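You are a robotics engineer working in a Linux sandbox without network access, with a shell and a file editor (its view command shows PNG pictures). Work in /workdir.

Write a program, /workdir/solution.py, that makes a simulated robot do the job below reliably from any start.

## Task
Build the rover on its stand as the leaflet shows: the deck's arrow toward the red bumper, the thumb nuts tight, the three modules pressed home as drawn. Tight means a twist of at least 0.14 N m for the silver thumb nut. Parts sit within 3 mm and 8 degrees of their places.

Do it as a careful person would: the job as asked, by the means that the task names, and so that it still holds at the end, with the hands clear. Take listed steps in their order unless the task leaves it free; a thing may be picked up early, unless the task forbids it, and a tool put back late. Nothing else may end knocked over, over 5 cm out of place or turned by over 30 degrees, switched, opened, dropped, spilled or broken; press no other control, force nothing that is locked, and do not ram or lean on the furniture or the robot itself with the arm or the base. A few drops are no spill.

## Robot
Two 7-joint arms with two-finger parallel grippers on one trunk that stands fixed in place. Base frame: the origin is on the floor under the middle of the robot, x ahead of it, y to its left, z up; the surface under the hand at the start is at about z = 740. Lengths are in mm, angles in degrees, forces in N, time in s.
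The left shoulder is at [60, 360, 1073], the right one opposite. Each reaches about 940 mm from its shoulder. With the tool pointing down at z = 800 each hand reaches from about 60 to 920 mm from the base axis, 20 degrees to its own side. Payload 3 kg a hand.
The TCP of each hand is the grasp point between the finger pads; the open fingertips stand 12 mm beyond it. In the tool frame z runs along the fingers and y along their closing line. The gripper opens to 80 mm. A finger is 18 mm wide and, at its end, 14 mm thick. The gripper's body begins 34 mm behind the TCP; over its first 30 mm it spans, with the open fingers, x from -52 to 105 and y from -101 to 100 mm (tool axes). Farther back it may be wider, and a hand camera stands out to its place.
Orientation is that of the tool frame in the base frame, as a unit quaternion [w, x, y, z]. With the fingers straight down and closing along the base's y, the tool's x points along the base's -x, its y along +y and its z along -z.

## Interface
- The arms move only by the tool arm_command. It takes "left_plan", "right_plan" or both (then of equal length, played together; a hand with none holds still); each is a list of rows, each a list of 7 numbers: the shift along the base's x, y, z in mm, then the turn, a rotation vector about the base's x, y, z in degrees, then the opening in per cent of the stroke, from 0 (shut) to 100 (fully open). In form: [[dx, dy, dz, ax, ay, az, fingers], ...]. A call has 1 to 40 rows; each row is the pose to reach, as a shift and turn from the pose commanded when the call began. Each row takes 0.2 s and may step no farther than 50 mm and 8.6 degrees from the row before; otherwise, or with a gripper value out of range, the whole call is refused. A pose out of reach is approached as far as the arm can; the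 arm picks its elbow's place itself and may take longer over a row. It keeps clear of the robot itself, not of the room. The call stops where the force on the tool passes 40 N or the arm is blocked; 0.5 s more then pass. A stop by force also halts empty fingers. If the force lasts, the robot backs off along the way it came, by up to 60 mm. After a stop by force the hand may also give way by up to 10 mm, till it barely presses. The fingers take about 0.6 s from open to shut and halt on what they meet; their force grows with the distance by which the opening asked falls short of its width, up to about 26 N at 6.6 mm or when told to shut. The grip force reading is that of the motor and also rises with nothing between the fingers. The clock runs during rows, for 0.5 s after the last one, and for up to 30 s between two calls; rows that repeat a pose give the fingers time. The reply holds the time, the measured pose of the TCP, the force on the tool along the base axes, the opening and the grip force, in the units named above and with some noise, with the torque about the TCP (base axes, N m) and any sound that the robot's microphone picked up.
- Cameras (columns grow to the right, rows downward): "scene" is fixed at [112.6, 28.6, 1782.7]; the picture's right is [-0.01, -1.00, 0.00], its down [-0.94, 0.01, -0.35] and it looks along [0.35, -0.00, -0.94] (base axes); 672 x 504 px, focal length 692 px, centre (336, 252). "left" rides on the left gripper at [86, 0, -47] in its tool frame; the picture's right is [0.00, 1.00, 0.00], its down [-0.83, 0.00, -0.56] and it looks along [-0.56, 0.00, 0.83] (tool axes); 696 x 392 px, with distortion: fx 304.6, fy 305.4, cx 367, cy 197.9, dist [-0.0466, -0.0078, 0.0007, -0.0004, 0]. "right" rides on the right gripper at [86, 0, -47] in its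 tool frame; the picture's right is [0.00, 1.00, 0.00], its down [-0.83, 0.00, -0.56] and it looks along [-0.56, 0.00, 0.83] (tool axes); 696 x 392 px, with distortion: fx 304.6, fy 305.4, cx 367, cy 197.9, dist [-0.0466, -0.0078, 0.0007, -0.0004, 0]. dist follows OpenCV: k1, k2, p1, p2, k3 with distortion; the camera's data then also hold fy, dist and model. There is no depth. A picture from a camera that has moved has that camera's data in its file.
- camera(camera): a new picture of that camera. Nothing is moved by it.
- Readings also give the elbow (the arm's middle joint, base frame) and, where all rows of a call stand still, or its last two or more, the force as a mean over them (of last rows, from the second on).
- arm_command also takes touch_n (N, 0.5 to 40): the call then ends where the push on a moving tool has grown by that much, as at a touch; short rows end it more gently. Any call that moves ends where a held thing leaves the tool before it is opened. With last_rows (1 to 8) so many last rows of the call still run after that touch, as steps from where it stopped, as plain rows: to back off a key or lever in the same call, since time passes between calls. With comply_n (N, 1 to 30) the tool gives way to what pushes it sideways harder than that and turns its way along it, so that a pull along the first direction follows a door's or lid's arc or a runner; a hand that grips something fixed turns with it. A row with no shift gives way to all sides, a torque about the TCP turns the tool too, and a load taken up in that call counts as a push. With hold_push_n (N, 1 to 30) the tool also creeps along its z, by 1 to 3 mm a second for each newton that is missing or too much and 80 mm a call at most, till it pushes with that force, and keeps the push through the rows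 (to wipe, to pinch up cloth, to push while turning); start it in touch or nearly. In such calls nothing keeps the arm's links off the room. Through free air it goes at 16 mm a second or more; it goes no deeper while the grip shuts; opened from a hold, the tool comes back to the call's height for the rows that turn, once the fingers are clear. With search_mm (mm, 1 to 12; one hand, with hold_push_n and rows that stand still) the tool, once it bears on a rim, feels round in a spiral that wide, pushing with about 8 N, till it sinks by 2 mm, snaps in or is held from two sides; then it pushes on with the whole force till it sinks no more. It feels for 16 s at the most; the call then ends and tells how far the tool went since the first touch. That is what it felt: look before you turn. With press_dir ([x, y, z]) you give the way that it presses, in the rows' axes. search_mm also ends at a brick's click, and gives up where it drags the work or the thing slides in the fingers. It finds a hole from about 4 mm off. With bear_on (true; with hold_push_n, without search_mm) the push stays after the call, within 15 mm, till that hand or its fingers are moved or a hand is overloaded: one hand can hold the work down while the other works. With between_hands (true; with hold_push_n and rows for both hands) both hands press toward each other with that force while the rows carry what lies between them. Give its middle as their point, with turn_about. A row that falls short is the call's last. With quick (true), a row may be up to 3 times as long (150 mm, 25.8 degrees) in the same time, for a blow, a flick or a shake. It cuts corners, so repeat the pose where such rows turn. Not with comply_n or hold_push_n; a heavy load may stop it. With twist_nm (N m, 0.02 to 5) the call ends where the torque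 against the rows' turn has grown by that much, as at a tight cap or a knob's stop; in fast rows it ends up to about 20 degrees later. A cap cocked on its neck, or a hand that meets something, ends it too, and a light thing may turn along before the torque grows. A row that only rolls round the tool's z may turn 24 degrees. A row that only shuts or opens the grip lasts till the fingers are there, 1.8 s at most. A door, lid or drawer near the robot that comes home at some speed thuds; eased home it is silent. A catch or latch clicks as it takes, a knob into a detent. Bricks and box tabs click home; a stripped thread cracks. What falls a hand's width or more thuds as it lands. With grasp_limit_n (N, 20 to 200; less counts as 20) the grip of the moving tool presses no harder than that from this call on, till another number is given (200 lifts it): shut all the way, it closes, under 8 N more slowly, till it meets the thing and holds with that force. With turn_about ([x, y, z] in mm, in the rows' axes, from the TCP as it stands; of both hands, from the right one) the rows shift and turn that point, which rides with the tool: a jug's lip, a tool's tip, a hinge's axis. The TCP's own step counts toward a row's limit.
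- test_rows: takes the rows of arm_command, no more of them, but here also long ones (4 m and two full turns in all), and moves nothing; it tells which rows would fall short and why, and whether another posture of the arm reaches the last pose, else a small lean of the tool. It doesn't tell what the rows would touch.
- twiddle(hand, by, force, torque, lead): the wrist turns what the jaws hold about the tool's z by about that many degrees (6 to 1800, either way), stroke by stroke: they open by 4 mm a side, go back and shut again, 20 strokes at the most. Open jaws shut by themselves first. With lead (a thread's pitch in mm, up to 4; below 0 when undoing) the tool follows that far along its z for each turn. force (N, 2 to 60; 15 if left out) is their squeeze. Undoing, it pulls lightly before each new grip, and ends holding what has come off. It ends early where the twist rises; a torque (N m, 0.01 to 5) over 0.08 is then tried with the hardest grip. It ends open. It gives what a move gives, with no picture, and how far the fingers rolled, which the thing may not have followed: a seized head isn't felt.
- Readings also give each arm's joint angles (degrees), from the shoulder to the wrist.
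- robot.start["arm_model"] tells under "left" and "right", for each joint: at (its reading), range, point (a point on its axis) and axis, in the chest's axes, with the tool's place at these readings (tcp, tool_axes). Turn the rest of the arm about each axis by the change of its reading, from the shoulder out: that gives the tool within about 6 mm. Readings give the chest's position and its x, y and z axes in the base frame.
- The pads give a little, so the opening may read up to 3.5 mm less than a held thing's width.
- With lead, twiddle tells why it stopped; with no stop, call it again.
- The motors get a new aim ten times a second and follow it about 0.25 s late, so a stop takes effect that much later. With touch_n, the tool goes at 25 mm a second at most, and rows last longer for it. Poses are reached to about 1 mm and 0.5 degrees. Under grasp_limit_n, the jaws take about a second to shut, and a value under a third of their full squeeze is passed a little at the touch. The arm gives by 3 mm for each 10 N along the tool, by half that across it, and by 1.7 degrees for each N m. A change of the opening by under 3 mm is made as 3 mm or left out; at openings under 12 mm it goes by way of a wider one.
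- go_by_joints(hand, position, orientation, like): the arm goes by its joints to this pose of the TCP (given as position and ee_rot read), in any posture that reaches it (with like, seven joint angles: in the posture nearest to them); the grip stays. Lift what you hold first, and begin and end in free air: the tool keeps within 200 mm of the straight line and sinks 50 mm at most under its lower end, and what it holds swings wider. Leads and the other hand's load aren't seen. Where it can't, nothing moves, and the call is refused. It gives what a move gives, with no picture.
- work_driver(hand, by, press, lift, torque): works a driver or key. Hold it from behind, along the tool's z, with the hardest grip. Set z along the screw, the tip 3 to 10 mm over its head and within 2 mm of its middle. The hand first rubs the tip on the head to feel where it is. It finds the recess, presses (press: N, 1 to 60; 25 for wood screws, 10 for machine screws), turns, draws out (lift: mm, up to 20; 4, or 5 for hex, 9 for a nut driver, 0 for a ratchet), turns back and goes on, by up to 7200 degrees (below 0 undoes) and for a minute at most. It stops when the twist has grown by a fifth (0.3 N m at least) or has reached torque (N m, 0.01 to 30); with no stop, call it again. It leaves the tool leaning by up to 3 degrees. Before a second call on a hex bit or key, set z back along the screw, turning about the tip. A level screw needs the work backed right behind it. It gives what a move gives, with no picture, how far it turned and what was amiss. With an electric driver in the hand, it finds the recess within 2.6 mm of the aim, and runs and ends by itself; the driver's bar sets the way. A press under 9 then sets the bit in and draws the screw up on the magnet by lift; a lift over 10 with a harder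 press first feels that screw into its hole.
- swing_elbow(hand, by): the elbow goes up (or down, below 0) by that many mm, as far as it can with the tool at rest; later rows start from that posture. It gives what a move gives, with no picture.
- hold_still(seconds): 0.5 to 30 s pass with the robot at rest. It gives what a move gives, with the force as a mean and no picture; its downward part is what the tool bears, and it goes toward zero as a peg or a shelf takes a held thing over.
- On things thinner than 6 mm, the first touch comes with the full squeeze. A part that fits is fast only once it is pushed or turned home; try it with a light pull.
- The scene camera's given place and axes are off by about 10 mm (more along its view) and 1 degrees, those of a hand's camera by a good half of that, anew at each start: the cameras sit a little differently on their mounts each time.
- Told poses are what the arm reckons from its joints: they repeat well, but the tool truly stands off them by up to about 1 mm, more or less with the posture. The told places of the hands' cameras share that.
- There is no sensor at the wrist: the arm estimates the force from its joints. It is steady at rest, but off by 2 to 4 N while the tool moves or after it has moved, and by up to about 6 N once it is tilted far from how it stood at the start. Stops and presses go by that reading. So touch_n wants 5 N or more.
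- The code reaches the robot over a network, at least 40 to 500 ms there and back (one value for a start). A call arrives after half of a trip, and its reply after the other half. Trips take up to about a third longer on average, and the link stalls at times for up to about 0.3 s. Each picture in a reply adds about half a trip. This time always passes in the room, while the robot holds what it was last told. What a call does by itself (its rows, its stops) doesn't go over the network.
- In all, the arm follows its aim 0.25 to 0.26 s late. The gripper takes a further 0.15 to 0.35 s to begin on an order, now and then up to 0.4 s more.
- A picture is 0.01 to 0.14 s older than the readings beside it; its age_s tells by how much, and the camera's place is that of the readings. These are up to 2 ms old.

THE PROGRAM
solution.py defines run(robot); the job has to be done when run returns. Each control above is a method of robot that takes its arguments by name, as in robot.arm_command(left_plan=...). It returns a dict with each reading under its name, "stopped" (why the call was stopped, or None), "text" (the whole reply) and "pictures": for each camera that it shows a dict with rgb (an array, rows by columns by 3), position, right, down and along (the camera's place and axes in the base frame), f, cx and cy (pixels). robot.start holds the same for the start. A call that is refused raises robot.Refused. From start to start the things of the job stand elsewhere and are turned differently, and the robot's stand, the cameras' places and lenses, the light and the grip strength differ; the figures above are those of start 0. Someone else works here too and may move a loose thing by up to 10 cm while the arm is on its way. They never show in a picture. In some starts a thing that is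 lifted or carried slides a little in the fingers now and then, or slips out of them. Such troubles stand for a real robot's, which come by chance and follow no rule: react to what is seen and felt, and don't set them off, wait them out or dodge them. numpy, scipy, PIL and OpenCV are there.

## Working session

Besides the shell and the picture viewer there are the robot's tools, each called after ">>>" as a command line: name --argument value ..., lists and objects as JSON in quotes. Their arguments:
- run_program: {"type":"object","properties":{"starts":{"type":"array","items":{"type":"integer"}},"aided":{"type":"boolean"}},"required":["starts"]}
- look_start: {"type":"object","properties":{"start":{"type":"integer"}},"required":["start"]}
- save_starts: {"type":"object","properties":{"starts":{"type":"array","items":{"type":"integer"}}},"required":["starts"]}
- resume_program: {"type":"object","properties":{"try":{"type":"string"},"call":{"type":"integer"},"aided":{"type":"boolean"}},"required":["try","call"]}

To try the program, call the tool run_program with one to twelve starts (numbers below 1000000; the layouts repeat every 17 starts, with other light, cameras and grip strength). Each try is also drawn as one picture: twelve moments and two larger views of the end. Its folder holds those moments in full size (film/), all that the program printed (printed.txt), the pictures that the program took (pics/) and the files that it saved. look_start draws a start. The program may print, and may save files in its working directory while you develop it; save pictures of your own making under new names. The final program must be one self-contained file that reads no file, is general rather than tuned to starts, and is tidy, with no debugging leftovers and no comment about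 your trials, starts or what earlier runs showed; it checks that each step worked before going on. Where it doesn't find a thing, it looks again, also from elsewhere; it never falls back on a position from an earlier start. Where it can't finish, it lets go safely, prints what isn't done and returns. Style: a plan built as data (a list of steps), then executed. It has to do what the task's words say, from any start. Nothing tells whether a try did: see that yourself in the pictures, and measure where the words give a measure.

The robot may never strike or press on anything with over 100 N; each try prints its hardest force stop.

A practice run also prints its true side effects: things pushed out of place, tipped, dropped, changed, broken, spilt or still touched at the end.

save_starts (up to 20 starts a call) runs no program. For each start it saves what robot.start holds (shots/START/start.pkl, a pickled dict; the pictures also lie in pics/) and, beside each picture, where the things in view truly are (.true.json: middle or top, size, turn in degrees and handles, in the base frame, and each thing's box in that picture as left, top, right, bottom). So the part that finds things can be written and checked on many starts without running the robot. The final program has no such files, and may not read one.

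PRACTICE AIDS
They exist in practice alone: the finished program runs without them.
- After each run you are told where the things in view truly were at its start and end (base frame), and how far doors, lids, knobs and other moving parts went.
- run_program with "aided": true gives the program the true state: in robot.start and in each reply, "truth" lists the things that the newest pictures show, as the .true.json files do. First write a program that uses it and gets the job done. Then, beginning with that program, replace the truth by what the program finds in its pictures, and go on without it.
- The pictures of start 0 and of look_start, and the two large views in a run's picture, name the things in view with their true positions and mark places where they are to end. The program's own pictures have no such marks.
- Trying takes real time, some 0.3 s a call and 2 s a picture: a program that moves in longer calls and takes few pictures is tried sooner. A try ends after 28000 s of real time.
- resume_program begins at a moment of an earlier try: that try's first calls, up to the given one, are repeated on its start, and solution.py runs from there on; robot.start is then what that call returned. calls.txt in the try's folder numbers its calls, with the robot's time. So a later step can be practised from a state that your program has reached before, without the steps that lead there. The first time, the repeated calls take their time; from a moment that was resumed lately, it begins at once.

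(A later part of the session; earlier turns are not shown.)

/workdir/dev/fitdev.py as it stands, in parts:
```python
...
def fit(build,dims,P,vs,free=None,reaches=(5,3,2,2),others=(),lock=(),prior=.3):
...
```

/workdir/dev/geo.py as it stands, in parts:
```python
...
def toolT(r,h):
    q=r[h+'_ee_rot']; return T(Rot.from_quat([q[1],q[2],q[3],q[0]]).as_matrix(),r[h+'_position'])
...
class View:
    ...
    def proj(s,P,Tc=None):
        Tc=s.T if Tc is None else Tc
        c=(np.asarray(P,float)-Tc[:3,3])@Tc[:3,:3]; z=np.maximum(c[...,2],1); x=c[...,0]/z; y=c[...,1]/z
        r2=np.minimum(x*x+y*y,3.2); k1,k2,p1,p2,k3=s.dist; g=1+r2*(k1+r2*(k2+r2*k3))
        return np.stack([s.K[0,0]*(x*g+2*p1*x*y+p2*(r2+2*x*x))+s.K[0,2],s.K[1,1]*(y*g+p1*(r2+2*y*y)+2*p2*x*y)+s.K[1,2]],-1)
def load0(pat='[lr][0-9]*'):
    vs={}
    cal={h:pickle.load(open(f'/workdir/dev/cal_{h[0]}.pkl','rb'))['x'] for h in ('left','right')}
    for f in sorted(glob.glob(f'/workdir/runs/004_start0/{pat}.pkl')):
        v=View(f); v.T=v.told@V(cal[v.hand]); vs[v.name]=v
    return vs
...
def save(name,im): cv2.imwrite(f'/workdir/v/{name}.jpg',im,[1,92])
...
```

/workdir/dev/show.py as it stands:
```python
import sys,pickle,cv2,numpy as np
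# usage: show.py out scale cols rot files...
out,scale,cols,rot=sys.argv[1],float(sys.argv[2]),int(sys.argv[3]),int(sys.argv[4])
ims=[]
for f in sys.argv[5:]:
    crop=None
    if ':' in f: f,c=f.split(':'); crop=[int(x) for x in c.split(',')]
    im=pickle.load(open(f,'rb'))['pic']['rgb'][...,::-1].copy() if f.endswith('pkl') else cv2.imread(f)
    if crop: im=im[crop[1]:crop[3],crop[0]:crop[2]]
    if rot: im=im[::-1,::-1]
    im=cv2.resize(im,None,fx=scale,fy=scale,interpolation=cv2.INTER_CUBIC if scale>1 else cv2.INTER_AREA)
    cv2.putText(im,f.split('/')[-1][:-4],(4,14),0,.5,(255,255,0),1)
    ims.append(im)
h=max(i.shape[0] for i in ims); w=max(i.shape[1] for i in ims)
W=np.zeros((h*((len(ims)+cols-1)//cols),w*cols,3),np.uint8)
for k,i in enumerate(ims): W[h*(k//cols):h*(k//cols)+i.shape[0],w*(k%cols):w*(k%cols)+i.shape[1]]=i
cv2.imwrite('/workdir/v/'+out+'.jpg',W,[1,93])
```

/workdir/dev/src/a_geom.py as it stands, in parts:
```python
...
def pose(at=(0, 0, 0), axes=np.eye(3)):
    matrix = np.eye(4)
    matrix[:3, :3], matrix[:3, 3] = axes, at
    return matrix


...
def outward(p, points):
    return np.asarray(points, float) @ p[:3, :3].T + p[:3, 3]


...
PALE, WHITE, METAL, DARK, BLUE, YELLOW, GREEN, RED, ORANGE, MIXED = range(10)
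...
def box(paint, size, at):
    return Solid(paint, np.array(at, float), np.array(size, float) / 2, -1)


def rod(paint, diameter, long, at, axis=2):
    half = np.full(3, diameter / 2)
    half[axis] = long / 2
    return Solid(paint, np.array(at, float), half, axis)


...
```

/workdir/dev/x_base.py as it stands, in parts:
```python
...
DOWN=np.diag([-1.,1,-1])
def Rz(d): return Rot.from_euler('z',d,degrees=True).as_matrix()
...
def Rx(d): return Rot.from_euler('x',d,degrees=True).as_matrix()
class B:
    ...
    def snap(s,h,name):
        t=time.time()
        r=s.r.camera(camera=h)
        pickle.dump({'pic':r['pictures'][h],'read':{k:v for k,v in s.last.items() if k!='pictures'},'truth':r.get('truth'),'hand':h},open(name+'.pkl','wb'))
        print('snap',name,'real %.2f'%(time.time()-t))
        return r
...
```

View /workdir/v/a.jpg

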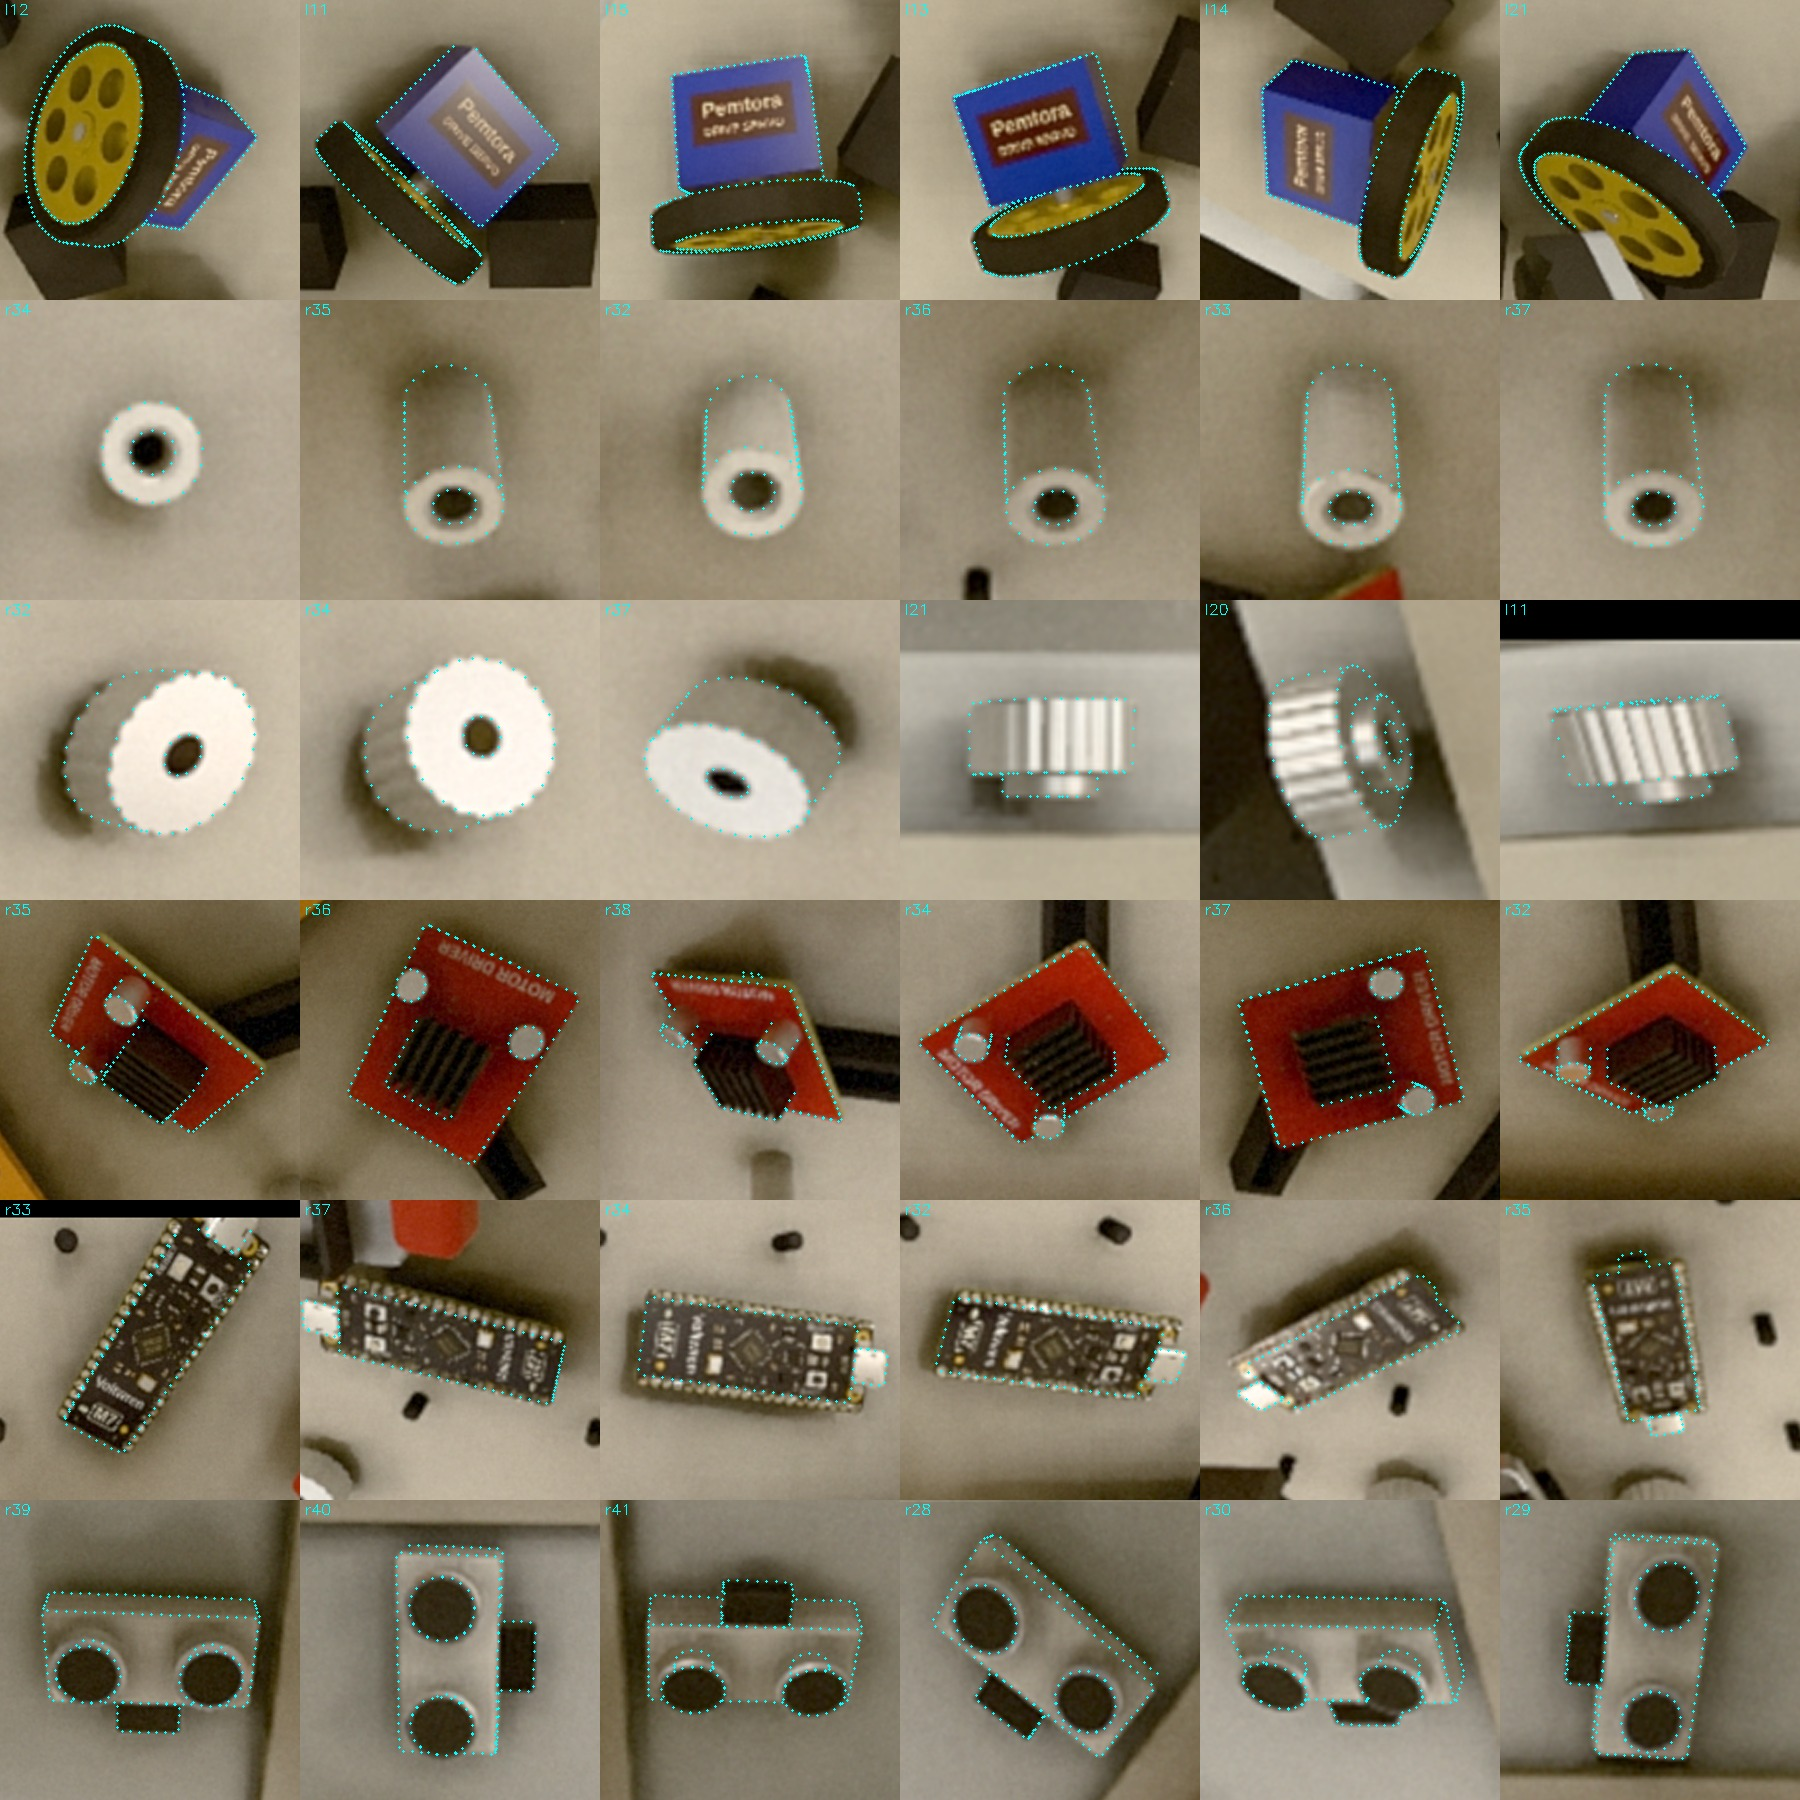

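View /workdir/v/b.jpg

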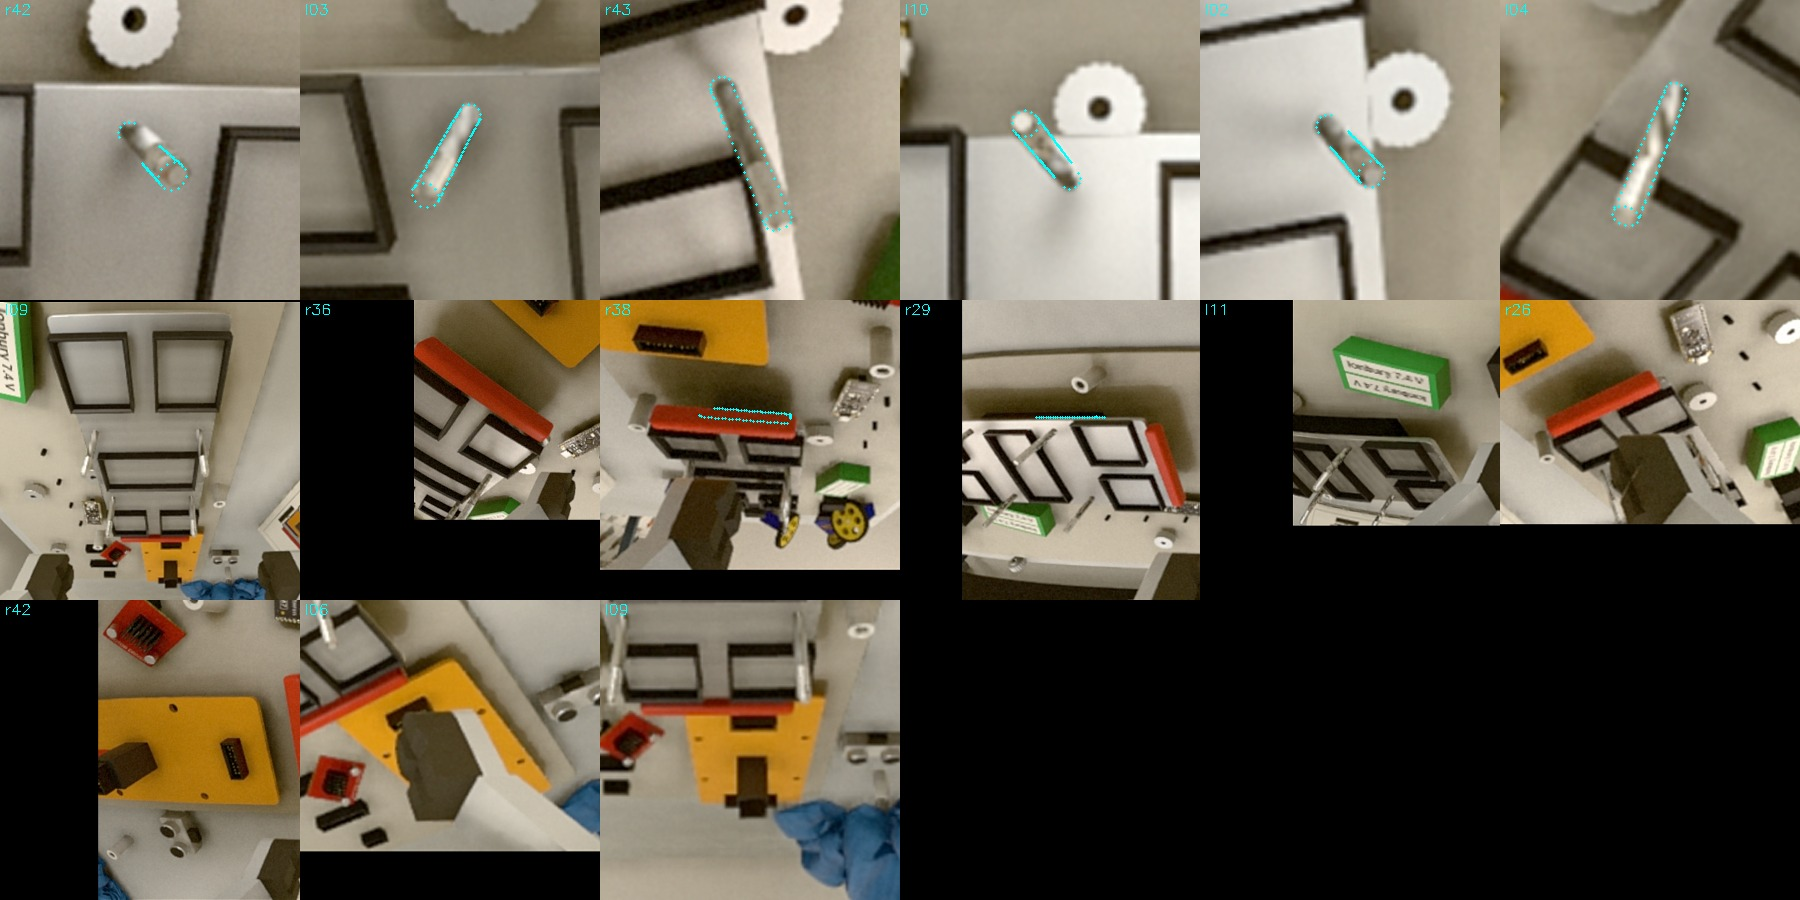

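```bash
cd /workdir/dev && cat > m3.py <<'EOF'
from fitdev import *
from geo import toolT
vs=load0('[gs][0-9]*')
def plane(v,Tt,u,w,o,ur,wr,res):
    U,W=np.meshgrid(np.arange(*ur,res),np.arange(*wr,res)); P=outward(Tt,U[...,None]*u+W[...,None]*w+o)
    uv=v.proj(P).astype(np.float32); im=cv2.remap((255*(v.rgb[...,::-1]/255.)**.7).astype(np.uint8),uv[...,0],uv[...,1],cv2.INTER_CUBIC)
    g=20 if res>.2 else 10
    for a in range(int(np.ceil(ur[0]/g))*g,ur[1],g):
        for b in range(int(np.ceil(wr[0]/g))*g,wr[1],g):
            c,r=int((a-ur[0])/res),int((b-wr[0])/res); cv2.drawMarker(im,(c,r),(255,0,0),0,5); cv2.putText(im,str(a),(c,12),0,.35,(0,0,255)); cv2.putText(im,str(b),(0,r),0,.35,(0,0,255))
    return im
T=lambda n:toolT(vs[n].d['read'],'right')
a=plane(vs['g0'],T('g0'),X,Z,Y*12,(-80,130),(-160,20),.3)
b=plane(vs['g7'],T('g7'),Y,Z,-X*9,(-42,42),(-52,20),.12)
c=plane(vs['g0'],T('g0'),X,Z,Y*92,(-80,130),(-130,20),.3)
d=plane(vs['g9'],T('g9'),X,Z,Y*24,(-42,42),(-40,20),.12)
save('a',np.vstack([np.hstack([a[:600,:700],b[:600,:700]]),np.hstack([c[:500,:700],d[:500,:700]])]))
vs=load0(); L=[v for v in vs.values() if v.hand=='left']
E=lambda *a:Rotation.from_euler('ZYX',a,degrees=True).as_matrix()
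def wheel(w,d,h,z,wy,wd,wt,hd,ly,lw,ll):
    return [box(BLUE,(w,d,h),(0,0,z)),box(MIXED,(lw,ll,.1),(0,ly,z+h/2)),rod(DARK,wd,wt,(0,wy,0),1),rod(YELLOW,hd,10,(0,wy,0),1)]
fit(wheel,dict(w=40,d=34,h=20,z=-1,wy=28,wd=60,wt=9,hd=49,ly=-2,lw=29,ll=15),pose((422.3,189.2,765.7),E(-142,0,26)),L,reaches=(4,3,2,2))
EOF
python3 m3.py
```

```text
views 11 n 2476 med 0.305 at [422.17 189.34 766.01] euler [-141.79    0.05   25.71] {'w': 39.97, 'd': 34.11, 'h': 18.92, 'z': -0.64, 'wy': 27.86, 'wd': 59.01, 'wt': 9.56, 'hd': 49.32, 'ly': -2.1, 'lw': 29.87, 'll': 15.75}
```

View /workdir/v/a.jpg

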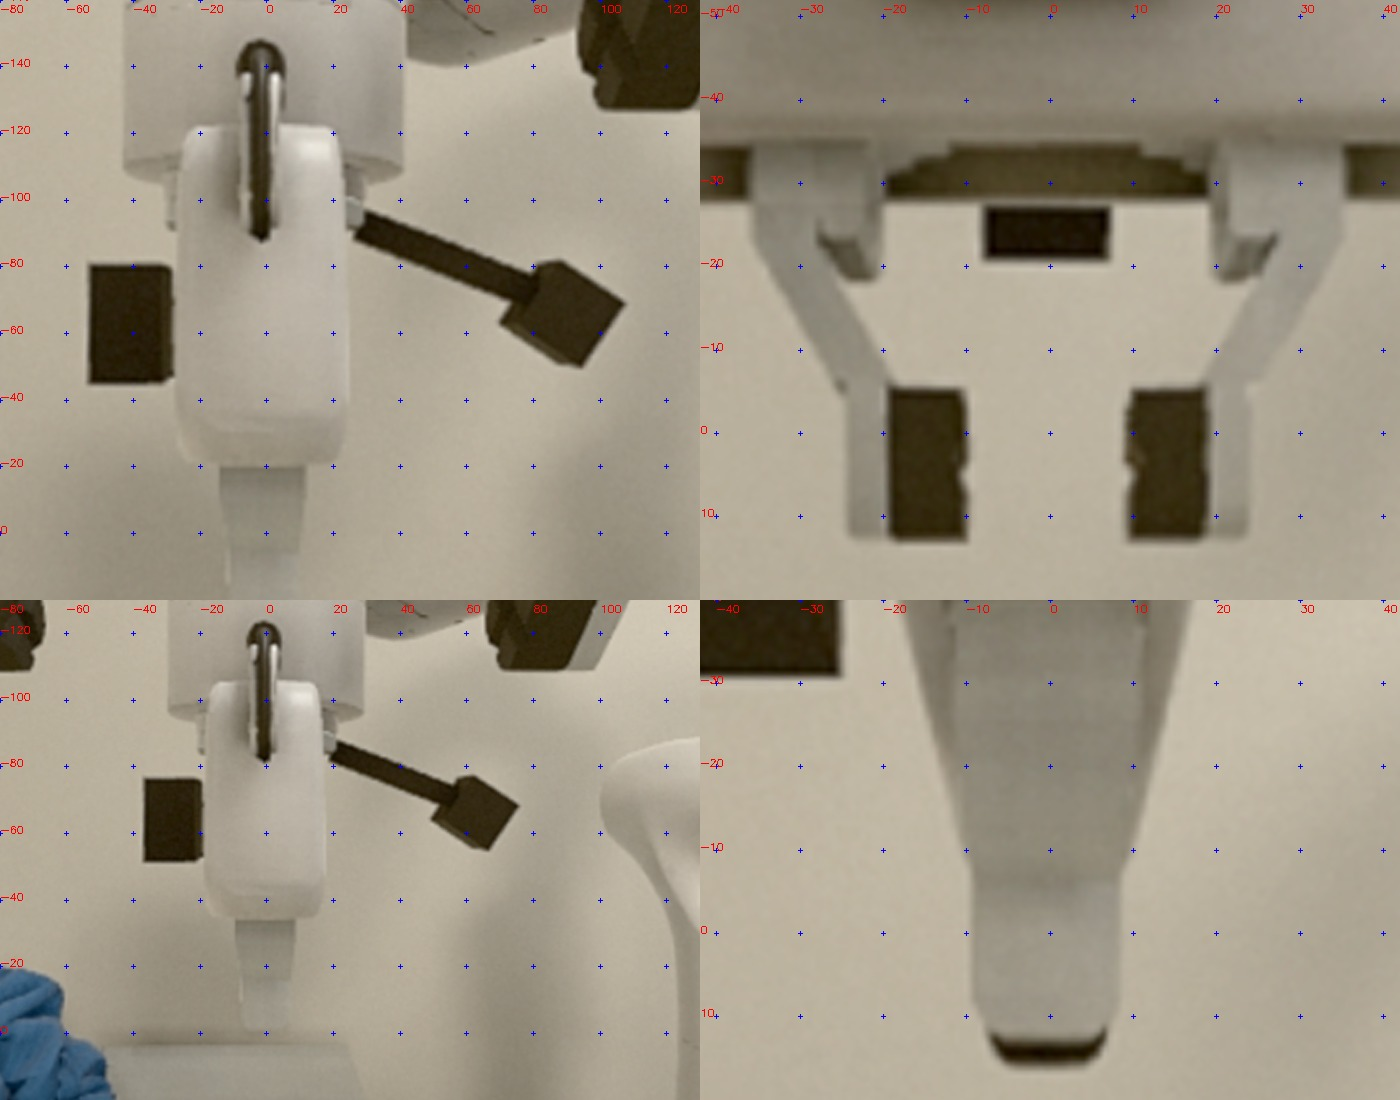

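```bash
cd /workdir
cat dev/x_base.py > solution.py; cat >> solution.py <<'EOF'
class C(B):
    def __init__(s,robot):
        super().__init__(robot); s.cmd={h:s.pose(h) for h in ('left','right')}
    def say(s,h,tag):
        r=s.last; extra=[l for l in r['text'].split('\n') if not l.startswith(('left','right','chest','time_s'))]
        print(tag,'t',r['time_s'],r[h+'_position'],'F',r[h+'_wrist_force'],'M',r[h+'_wrist_torque'],'op',r[h+'_opening'],r[h+'_finger_force'],'q7',r[h+'_joint angles'][6],extra,'real %.1f'%(time.time()-s.t))
    def move(s,h,p,R=None,op=None,step=45,hold=1,tag=None,**kw):
        p0,R0=s.cmd[h]; R=R0 if R is None else R; d=np.array(p,float)-p0; rv=Rot.from_matrix(R@R0.T).as_rotvec(degrees=True)
        n=int(max(1,np.ceil(np.linalg.norm(d)/step),np.ceil(np.linalg.norm(rv)/8)))
        if op is not None: s.op[h]=op/.8
        rows=[[float(x) for x in (*(d*(i+1)/n),*(rv*(i+1)/n),s.op[h])] for i in range(n)]
        s.t=time.time(); s.last=s.r.arm_command(**{h+'_plan':rows+[rows[-1]]*hold},**kw)
        s.cmd[h]=s.pose(h) if s.last['stopped'] or 'hold_push_n' in kw else (np.array(p,float),R)
        if tag or s.last['stopped']: s.say(h,'%s %s'%(tag,np.round(p,1)))
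    def by(s,h,d,**k): s.move(h,s.cmd[h][0]+d,**k)
    def pick(s,h,p,R,w,name):
        p=np.array(p,float); s.move(h,[*(p-60*R[:,2])[:2],900],R,op=w+14); s.move(h,p-40*R[:,2]); s.snap(h,name+'_pre')
        s.move(h,p,step=12,tag=name+' at'); s.by(h,0,op=0,hold=3,tag='shut'); s.by(h,[0,0,20],step=8);s.move(h,[*p[:2],900],tag='lifted')
    def put(s,h,p,R,w,name,rim,push=8,search=3,release=True):
        p=np.array(p,float); s.move(h,[*p[:2],900],R); s.move(h,p+[0,0,rim+4],step=25,hold=2,tag='hover'); s.snap(h,name+'_hov')
        s.move(h,p-[0,0,3],step=2,touch_n=6,tag='touch')
        s.by(h,0,hold=1,tag='still')
        if search and s.pose(h)[0][2]>p[2]+2.5: s.by(h,0,hold=3,hold_push_n=push,search_mm=search,press_dir=[0,0,-1],tag='search')
        s.snap(h,name+'_in')
        if release: s.let(h,w,name)
    def let(s,h,w,name):
        s.by(h,0,op=w+6,hold=3,tag='open'); s.by(h,[0,0,60],step=20); r=s.snap(h,name+'_done'); q=s.cmd[h][0]
        print('   TRUTH',[(t['name'],t['centre'],t['yaw'],t['tilt']) for t in r['truth'] if np.linalg.norm(np.array(t['centre'][:2])-q[:2])<25])
        s.move(h,[*q[:2],920])
def run(robot):
    b=C(robot); Z=740.5
    kit=lambda x,y,z:np.array([558.2+y,-67.5-x,Z+z])
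    b.move('right',[400,-450,1100],DOWN)
    W=Rz(-141.8)@Rx(25.8); G=Rz(90)@DOWN; g=np.array([0,0,8.5])
    b.pick('left',np.array([422.2,189.3,765.7])+W@g,W@G,40,'wheel')
    b.put('left',kit(-84,26,53+8.5),Rz(-90)@G,40,'wheel',6)
    b.pick('left',[467.4,25.4,Z+8+20],Rz(-108)@DOWN,36,'bat')
    b.put('left',kit(0.8,0.9,42+20),Rz(-90)@DOWN,36,'bat',6)
    b.move('left',[400,350,1100],DOWN)
    for i,(p,yaw,q) in enumerate([((478,-242.4,8),90,(40,-36)),((371,-131.5,8),0,(-40+1.2,-36)),((627,-136.5,8),0,(40,36+.8)),((693,-417.5,0),90,(-40,36))]):
        b.pick('right',[p[0],p[1],Z+p[2]+22],Rz(yaw)@DOWN,12,'sp%d'%i)
        b.put('right',kit(*q,42+22),Rz(90)@DOWN,12,'sp%d'%i,38)
    b.pick('right',[578.2,-322.4,Z+23+20],Rz(90)@DOWN,22,'deck')
    b.put('right',kit(0,0,69+20),Rz(90)@DOWN,22,'deck',14)
    b.pick('right',[427,-136.5,Z+8+16.5],DOWN,22,'nut')
    b.put('right',kit(40,-36,69+16.5),Rz(90)@DOWN,22,'nut',11,search=0,release=False)
    for i in range(3):
        b.t=time.time(); b.last=robot.twiddle(hand='right',by=720,lead=1.0,torque=0.2); b.say('right','twiddle'); b.snap('right','tw%d'%i)
    b.cmd['right']=b.pose('right'); b.let('right',24,'nut')
EOF
```

```text
(no output)
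```

>>> run_program --starts '[0]' --aided true

```text
start 0: the program ran to its end; ended at 435 s after 149 calls; force stops 1, the hardest at 50 N; side effects: none; picture: runs/006_start0/film.png
truly, at the start (base frame, mm): wheel drive middle [543.0, 297.0, 768.0], turned -74.0 degrees; wheel drive middle [450.0, 284.0, 768.0], turned -122.0 degrees; wheel drive middle [660.0, 140.0, 763.0], turned -35.0 degrees; wheel drive middle [426.0, 184.0, 768.0], turned 38.0 degrees; rover battery middle [467.0, 25.0, 757.0], turned -18.0 degrees; deck spacer middle [371.0, -132.0, 760.0], turned -82.0 degrees; deck spacer middle [627.0, -137.0, 760.0], turned -90.0 degrees; deck spacer middle [478.0, -243.0, 760.0], turned -12.0 degrees; deck spacer middle [693.0, -418.0, 752.0], turned 34.0 degrees; rover deck middle [578.0, -323.0, 781.0], turned -90.0 degrees; silver thumb nut middle [352.0, 109.0, 750.0], turned 91.0 degrees; silver thumb nut middle [405.0, -285.0, 754.0], turned -3.0 degrees; silver thumb nut middle [427.0, -137.0, 754.0], turned -80.0 degrees; silver thumb nut middle [500.0, -105.0, 754.0], turned 88.0 degrees; motor driver middle [494.0, -294.0, 757.0], turned 31.0 degrees; rover controller middle [483.0, -177.0, 754.0], turned -7.0 degrees
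truly, at the end (base frame, mm): wheel drive middle [543.0, 297.0, 768.0], turned -74.0 degrees; wheel drive middle [450.0, 284.0, 768.0], turned -122.0 degrees; wheel drive middle [661.0, 140.0, 763.0], turned -35.0 degrees; wheel drive middle [592.0, 15.0, 793.0], turned 90.0 degrees; rover battery middle [563.0, -54.0, 799.0], turned 8.0 degrees; deck spacer middle [523.0, -28.0, 794.0], turned 21.0 degrees; deck spacer middle [594.0, -108.0, 794.0], turned 0.0 degrees; deck spacer middle [522.0, -109.0, 794.0], turned -17.0 degrees; deck spacer middle [594.0, -29.0, 794.0], turned 32.0 degrees; rover deck middle [557.0, -68.0, 829.0], turned -91.0 degrees; silver thumb nut middle [352.0, 109.0, 750.0], turned 91.0 degrees; silver thumb nut middle [405.0, -285.0, 754.0], turned -3.0 degrees; silver thumb nut middle [522.0, -108.0, 815.0], turned -113.0 degrees; silver thumb nut middle [500.0, -105.0, 754.0], turned 88.0 degrees; motor driver middle [494.0, -294.0, 757.0], turned 31.0 degrees; rover controller middle [483.0, -177.0, 754.0], turned -7.0 degrees
 hardest at 50 N'] real 2.9
snap deck_done real 0.75
   TRUTH [('rover battery', [563.0, -54.0, 798.0], 8.0, 0), ('rover deck', [559.0, -68.0, 829.0], -90.0, 0)]
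snap nut_pre real 0.74
nut at [ 427.  -136.5  765. ] t 272.7 [426.4, -136.4, 764.7] F [2.2, -1.0, -0.8] M [-0.03, 0.15, 0.12] op 36.0 0.1 q7 32.3 ['stops so far: 1, the hardest at 50 N'] real 1.1
shut [ 427.  -136.5  765. ] t 274.7 [426.5, -136.5, 764.7] F [2.1, -1.0, -1.2] M [-0.03, 0.15, 0.11] op 20.7 25.9 q7 32.3 ['stops so far: 1, the hardest at 50 N'] real 1.7
lifted [ 427.  -136.5  900. ] t 278.1 [426.2, -136.6, 899.3] F [-0.3, -1.1, -1.9] M [0.16, -0.23, -0.09] op 20.7 26.0 q7 31.3 ['stops so far: 1, the hardest at 50 N'] real 1.7
hover [ 522.2 -107.5  841. ] t 283.4 [522.0, -107.9, 841.1] F [-0.1, -1.8, -0.2] M [0.17, -0.05, -0.09] op 20.7 25.8 q7 -61.0 ['stops so far: 1, the hardest at 50 N'] real 1.7
snap nut_hov real 0.82
touch [ 522.2 -107.5  823. ] t 286.2 [521.4, -107.9, 830.0] F [0.5, -1.2, 0.5] M [0.04, 0.01, -0.01] op 20.7 26.6 q7 -60.9 ['stops so far: 1, the hardest at 50 N', "stopped in row 7 (right hand): the force on the tool changed by as much as was asked; the commanded pose now lies on the row's line, as far along as the tool got"] real 3.4
still [ 521.4 -107.9  830. ] t 287.6 [521.4, -107.9, 830.0] F [0.6, -1.1, 0.8] M [0.04, 0.0, -0.01] op 20.7 26.0 q7 -60.9 ['stops so far: 1, the hardest at 50 N'] real 2.4
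snap nut_in real 1.38
twiddle t 329.4 [521.5, -107.4, 829.1] F [-1.0, -1.7, -0.5] M [0.14, -0.12, -0.05] op 33.7 0.0 q7 106.6 ['stops so far: 1, the hardest at 50 N', 'fingers rolled: 720.0', 'strokes: 5'] real 70.1
snap tw0 real 0.77
twiddle t 380.2 [521.4, -108.3, 826.7] F [0.6, 0.0, -0.8] M [-0.21, -0.03, -0.01] op 32.6 0.0 q7 107.0 ['stops so far: 1, the hardest at 50 N', 'fingers rolled: 720.0', 'strokes: 5'] real 68.9
snap tw1 real 0.77
twiddle t 429.0 [520.8, -107.5, 824.9] F [1.0, -0.9, -0.8] M [0.1, 0.07, 0.01] op 32.6 0.0 q7 30.3 ['stops so far: 1, the hardest at 50 N', 'fingers rolled: 488.0', 'strokes: 5', 'stopped: the twist at the wrist rose to the torque asked for'] real 75.8
snap tw2 real 0.79
open [ 520.8 -107.5  824.9] t 431.3 [520.8, -107.5, 825.0] F [1.1, -1.1, -0.8] M [0.11, 0.08, 0.0] op 29.6 0.1 q7 30.3 ['stops so far: 1, the hardest at 50 N'] real 0.8
snap nut_done real 0.64
   TRUTH [('deck spacer', [522.0, -109.0, 794.0], -17.0, 1), ('silver thumb nut', [522.0, -108.0, 815.0], -113.0, 0), ('silver thumb nut', [500.0, -105.0, 754.0], 88.0, 0)]
```

```bash
cd /workdir; grep -v '^snap' runs/006_start0/printed.txt | sed "s/the force on the tool changed by as much as was asked; the commanded pose now lies on the row's line, as far along as the tool got/TOUCH/; s/ M \[[^]]*\]//; s/ q7 [-0-9.]*//; s/, /,/g" | grep -v -e '^lifted' -e '^still' -e '^open'| head -52 | cut -c1-420; R=runs/006_start0; python3 dev/show.py a .9 3 0 $R/{wheel_pre,wheel_hov,wheel_done,bat_hov,bat_in,sp0_hov,deck_hov,nut_hov,nut_done}.pkl
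```

```text
wheel at [419.9 192.2 773.4] t 8.7 [417.0,196.0,783.1] F [-0.9,-1.3,0.9] op 53.7 0.1 ['stops so far: 1,the hardest at 50 N','stopped in row 5 (left hand): the force on the tool passed its limit at 50 N (the readings are from after the stop); the commanded pose is now the measured one'] real 2.0
shut [417.  196.  783.1] t 10.8 [417.2,195.9,783.2] F [1.5,-2.1,-0.4] op 39.1 25.5 ['stops so far: 1,the hardest at 50 N'] real 4.7
hover [584.2  16.5 812. ] t 19.0 [584.1,16.5,812.3] F [1.3,0.4,0.2] op 39.1 26.1 ['stops so far: 1,the hardest at 50 N'] real 2.6
touch [584.2  16.5 799. ] t 20.9 [584.0,16.8,812.2] F [1.3,-0.1,0.5] op 39.1 25.7 ['stops so far: 1,the hardest at 50 N',"stopped in row 2 (left hand): TOUCH"] real 2.7
search [584.   16.8 812.2] t 39.8 [583.0,16.8,807.7] F [1.3,-2.3,7.2] op 39.1 25.7 ['the left tool went since the first touch: [-1.3,0.0,-4.3]','stops so far: 1,the hardest at 50 N'] real 35.9
   TRUTH [('wheel drive',[591.0,15.0,790.0],91.0,5)]
bat at [467.4  25.4 768.5] t 55.0 [466.9,26.5,765.8] F [-1.0,0.8,5.3] op 49.6 0.1 ['stops so far: 1,the hardest at 50 N'] real 1.9
shut [467.4  25.4 768.5] t 57.1 [467.0,27.0,765.6] F [2.0,-1.6,5.5] op 35.7 26.2 ['stops so far: 1,the hardest at 50 N'] real 4.2
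hover [559.1 -68.3 812.5] t 64.2 [559.0,-67.3,811.1] F [1.4,0.1,6.5] op 35.7 26.3 ['stops so far: 1,the hardest at 50 N'] real 2.8
touch [559.1 -68.3 799.5] t 66.3 [559.3,-67.5,810.9] F [2.1,-1.3,1.4] op 35.7 26.5 ['stops so far: 1,the hardest at 50 N',"stopped in row 3 (left hand): TOUCH"] real 3.2
search [559.3 -67.5 810.9] t 85.2 [558.4,-63.8,810.1] F [2.3,-0.1,7.5] op 35.7 26.1 ['the left tool went since the first touch: [-0.5,3.2,-0.8]','stops so far: 1,the hardest at 50 N'] real 37.4
   TRUTH [('rover battery',[558.0,-65.0,802.0],-1.0,5)]
sp0 at [ 478.  -242.4  770.5] t 102.7 [477.7,-242.2,770.9] F [-0.9,-0.4,0.1] op 26.5 0.1 ['stops so far: 1,the hardest at 50 N'] real 1.1
shut [ 478.  -242.4  770.5] t 104.7 [477.9,-242.2,770.1] F [-0.7,-0.6,0.4] op 11.6 26.5 ['stops so far: 1,the hardest at 50 N'] real 1.6
hover [ 522.2 -107.5  846.5] t 111.8 [521.9,-107.0,846.3] F [0.3,-1.0,0.6] op 11.6 25.6 ['stops so far: 1,the hardest at 50 N'] real 2.0
touch [ 522.2 -107.5  801.5] t 117.4 [522.0,-107.3,811.1] F [1.6,-2.1,-0.3] op 11.6 25.5 ['stops so far: 1,the hardest at 50 N',"stopped in row 20 (right hand): TOUCH"] real 11.5
search [ 522.  -107.3  811.1] t 122.9 [522.3,-107.3,803.8] F [-1.1,-1.1,-0.2] op 11.6 26.2 ['the right tool went since the first touch: [0.3,0.0,-7.3]','stops so far: 1,the hardest at 50 N','stopped in row 4 (right hand): it sank and bears again,or is held from two sides; the commanded pose is now the measured one'] real 11.6
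   TRUTH [('deck spacer',[523.0,-109.0,794.0],-16.0,0),('silver thumb nut',[500.0,-105.0,754.0],88.0,0)]
sp1 at [ 371.  -131.5  770.5] t 136.5 [370.9,-131.4,770.3] F [-0.6,-1.6,-0.3] op 26.5 0.1 ['stops so far: 1,the hardest at 50 N'] real 1.1
shut [ 371.  -131.5  770.5] t 138.6 [370.9,-131.4,770.4] F [-0.6,-1.5,-0.3] op 11.6 25.8 ['stops so far: 1,the hardest at 50 N'] real 1.6
hover [522.2 -28.7 846.5] t 147.5 [522.1,-28.4,845.8] F [0.6,-2.1,0.1] op 11.6 25.9 ['stops so far: 1,the hardest at 50 N'] real 1.9
touch [522.2 -28.7 801.5] t 152.2 [522.6,-27.9,820.1] F [-1.2,-1.8,1.3] op 11.6 25.7 ['stops so far: 1,the hardest at 50 N',"stopped in row 16 (right hand): TOUCH"] real 8.0
search [522.6 -27.9 820.1] t 164.9 [522.0,-25.5,816.5] F [-1.2,-2.2,1.1] op 11.6 25.9 ['the right tool went since the first touch: [-0.5,2.1,-2.6]','stops so far: 1,the hardest at 50 N','stopped in row 4 (right hand): it sank and bears again,or is held from two sides; the commanded pose is now the measured one'] real 29.1
   TRUTH [('deck spacer',[523.0,-27.0,794.0],21.0,0)]
sp2 at [ 627.  -136.5  770.5] t 178.3 [627.3,-137.0,769.5] F [-0.2,-1.3,-0.5] op 26.5 0.1 ['stops so far: 1,the hardest at 50 N'] real 1.1
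shut [ 627.  -136.5  770.5] t 180.4 [627.2,-136.9,769.6] F [-0.1,-1.1,-0.4] op 11.9 25.8 ['stops so far: 1,the hardest at 50 N'] real 1.6
hover [ 595.  -107.5  846.5] t 189.1 [595.2,-107.1,845.4] F [0.0,-1.3,1.3] op 11.9 26.3 ['stops so far: 1,the hardest at 50 N'] real 1.9
touch [ 595.  -107.5  801.5] t 195.1 [594.9,-106.8,803.7] F [0.4,-1.1,-0.1] op 11.9 25.8 ['stops so far: 1,the hardest at 50 N',"stopped in row 23 (right hand): TOUCH"] real 11.0
   TRUTH [('deck spacer',[595.0,-108.0,794.0],0.0,0)]
sp3 at [ 693.  -417.5  762.5] t 209.4 [693.3,-418.1,762.5] F [-0.8,0.1,0.6] op 25.8 0.0 ['stops so far: 1,the hardest at 50 N'] real 1.1
shut [ 693.  -417.5  762.5] t 211.3 [693.2,-418.0,762.6] F [-0.8,0.0,0.7] op 11.9 26.4 ['stops so far: 1,the hardest at 50 N'] real 1.5
hover [594.2 -27.5 846.5] t 219.7 [594.9,-28.2,846.6] F [0.6,-1.8,-0.5] op 11.9 26.1 ['stops so far: 1,the hardest at 50 N'] real 1.8
touch [594.2 -27.5 801.5] t 224.4 [594.5,-27.7,819.3] F [-0.5,-0.9,1.6] op 11.9 26.1 ['stops so far: 1,the hardest at 50 N',"stopped in row 17 (right hand): TOUCH"] real 6.0
search [594.5 -27.7 819.3] t 231.7 [593.2,-28.6,818.9] F [0.2,-0.6,0.9] op 11.9 25.5 ['the right tool went since the first touch: [-1.4,-1.0,0.0]','stops so far: 1,the hardest at 50 N','stopped in row 4 (right hand): it sank and bears again,or is held from two sides; the commanded pose is now the measured one'] real 16.6
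   TRUTH [('deck spacer',[593.0,-29.0,794.0],32.0,0)]
deck at [ 578.2 -322.4  783.5] t 244.3 [578.0,-322.8,783.2] F [-0.3,-0.6,0.4] op 35.7 0.1 ['stops so far: 1,the hardest at 50 N'] real 1.1
shut [ 578.2 -322.4  783.5] t 246.4 [577.9,-322.8,783.4] F [-1.4,-0.5,1.7] op 22.1 25.9 ['stops so far: 1,the hardest at 50 N'] real 3.1
hover [558.2 -67.5 847.5] t 254.1 [558.3,-67.9,846.9] F [0.4,-1.0,-0.6] op 22.1 26.2 ['stops so far: 1,the hardest at 50 N'] real 2.1
touch [558.2 -67.5 826.5] t 257.8 [558.5,-67.9,831.4] F [0.2,-1.5,0.3] op 22.1 25.6 ['stops so far: 1,the hardest at 50 N',"stopped in row 11 (right hand): TOUCH"] real 5.0
   TRUTH [('rover battery',[563.0,-54.0,798.0],8.0,0),('rover deck',[559.0,-68.0,829.0],-90.0,0)]
nut at [ 427.  -136.5  765. ] t 272.7 [426.4,-136.4,764.7] F [2.2,-1.0,-0.8] op 36.0 0.1 ['stops so far: 1,the hardest at 50 N'] real 1.1
shut [ 427.  -136.5  765. ] t 274.7 [426.5,-136.5,764.7] F [2.1,-1.0,-1.2] op 20.7 25.9 ['stops so far: 1,the hardest at 50 N'] real 1.7
hover [ 522.2 -107.5  841. ] t 283.4 [522.0,-107.9,841.1] F [-0.1,-1.8,-0.2] op 20.7 25.8 ['stops so far: 1,the hardest at 50 N'] real 1.7
touch [ 522.2 -107.5  823. ] t 286.2 [521.4,-107.9,830.0] F [0.5,-1.2,0.5] op 20.7 26.6 ['stops so far: 1,the hardest at 50 N',"stopped in row 7 (right hand): TOUCH"] real 3.4
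twiddle t 329.4 [521.5,-107.4,829.1] F [-1.0,-1.7,-0.5] op 33.7 0.0 ['stops so far: 1,the hardest at 50 N','fingers rolled: 720.0','strokes: 5'] real 70.1
twiddle t 380.2 [521.4,-108.3,826.7] F [0.6,0.0,-0.8] op 32.6 0.0 ['stops so far: 1,the hardest at 50 N','fingers rolled: 720.0','strokes: 5'] real 68.9
twiddle t 429.0 [520.8,-107.5,824.9] F [1.0,-0.9,-0.8] op 32.6 0.0 ['stops so far: 1,the hardest at 50 N','fingers rolled: 488.0','strokes: 5','stopped: the twist at the wrist rose to the torque asked for'] real 75.8
   TRUTH [('deck spacer',[522.0,-109.0,794.0],-17.0,1),('silver thumb nut',[522.0,-108.0,815.0],-113.0,0),('silver thumb nut',[500.0,-105.0,754.0],88.0,0)]
```

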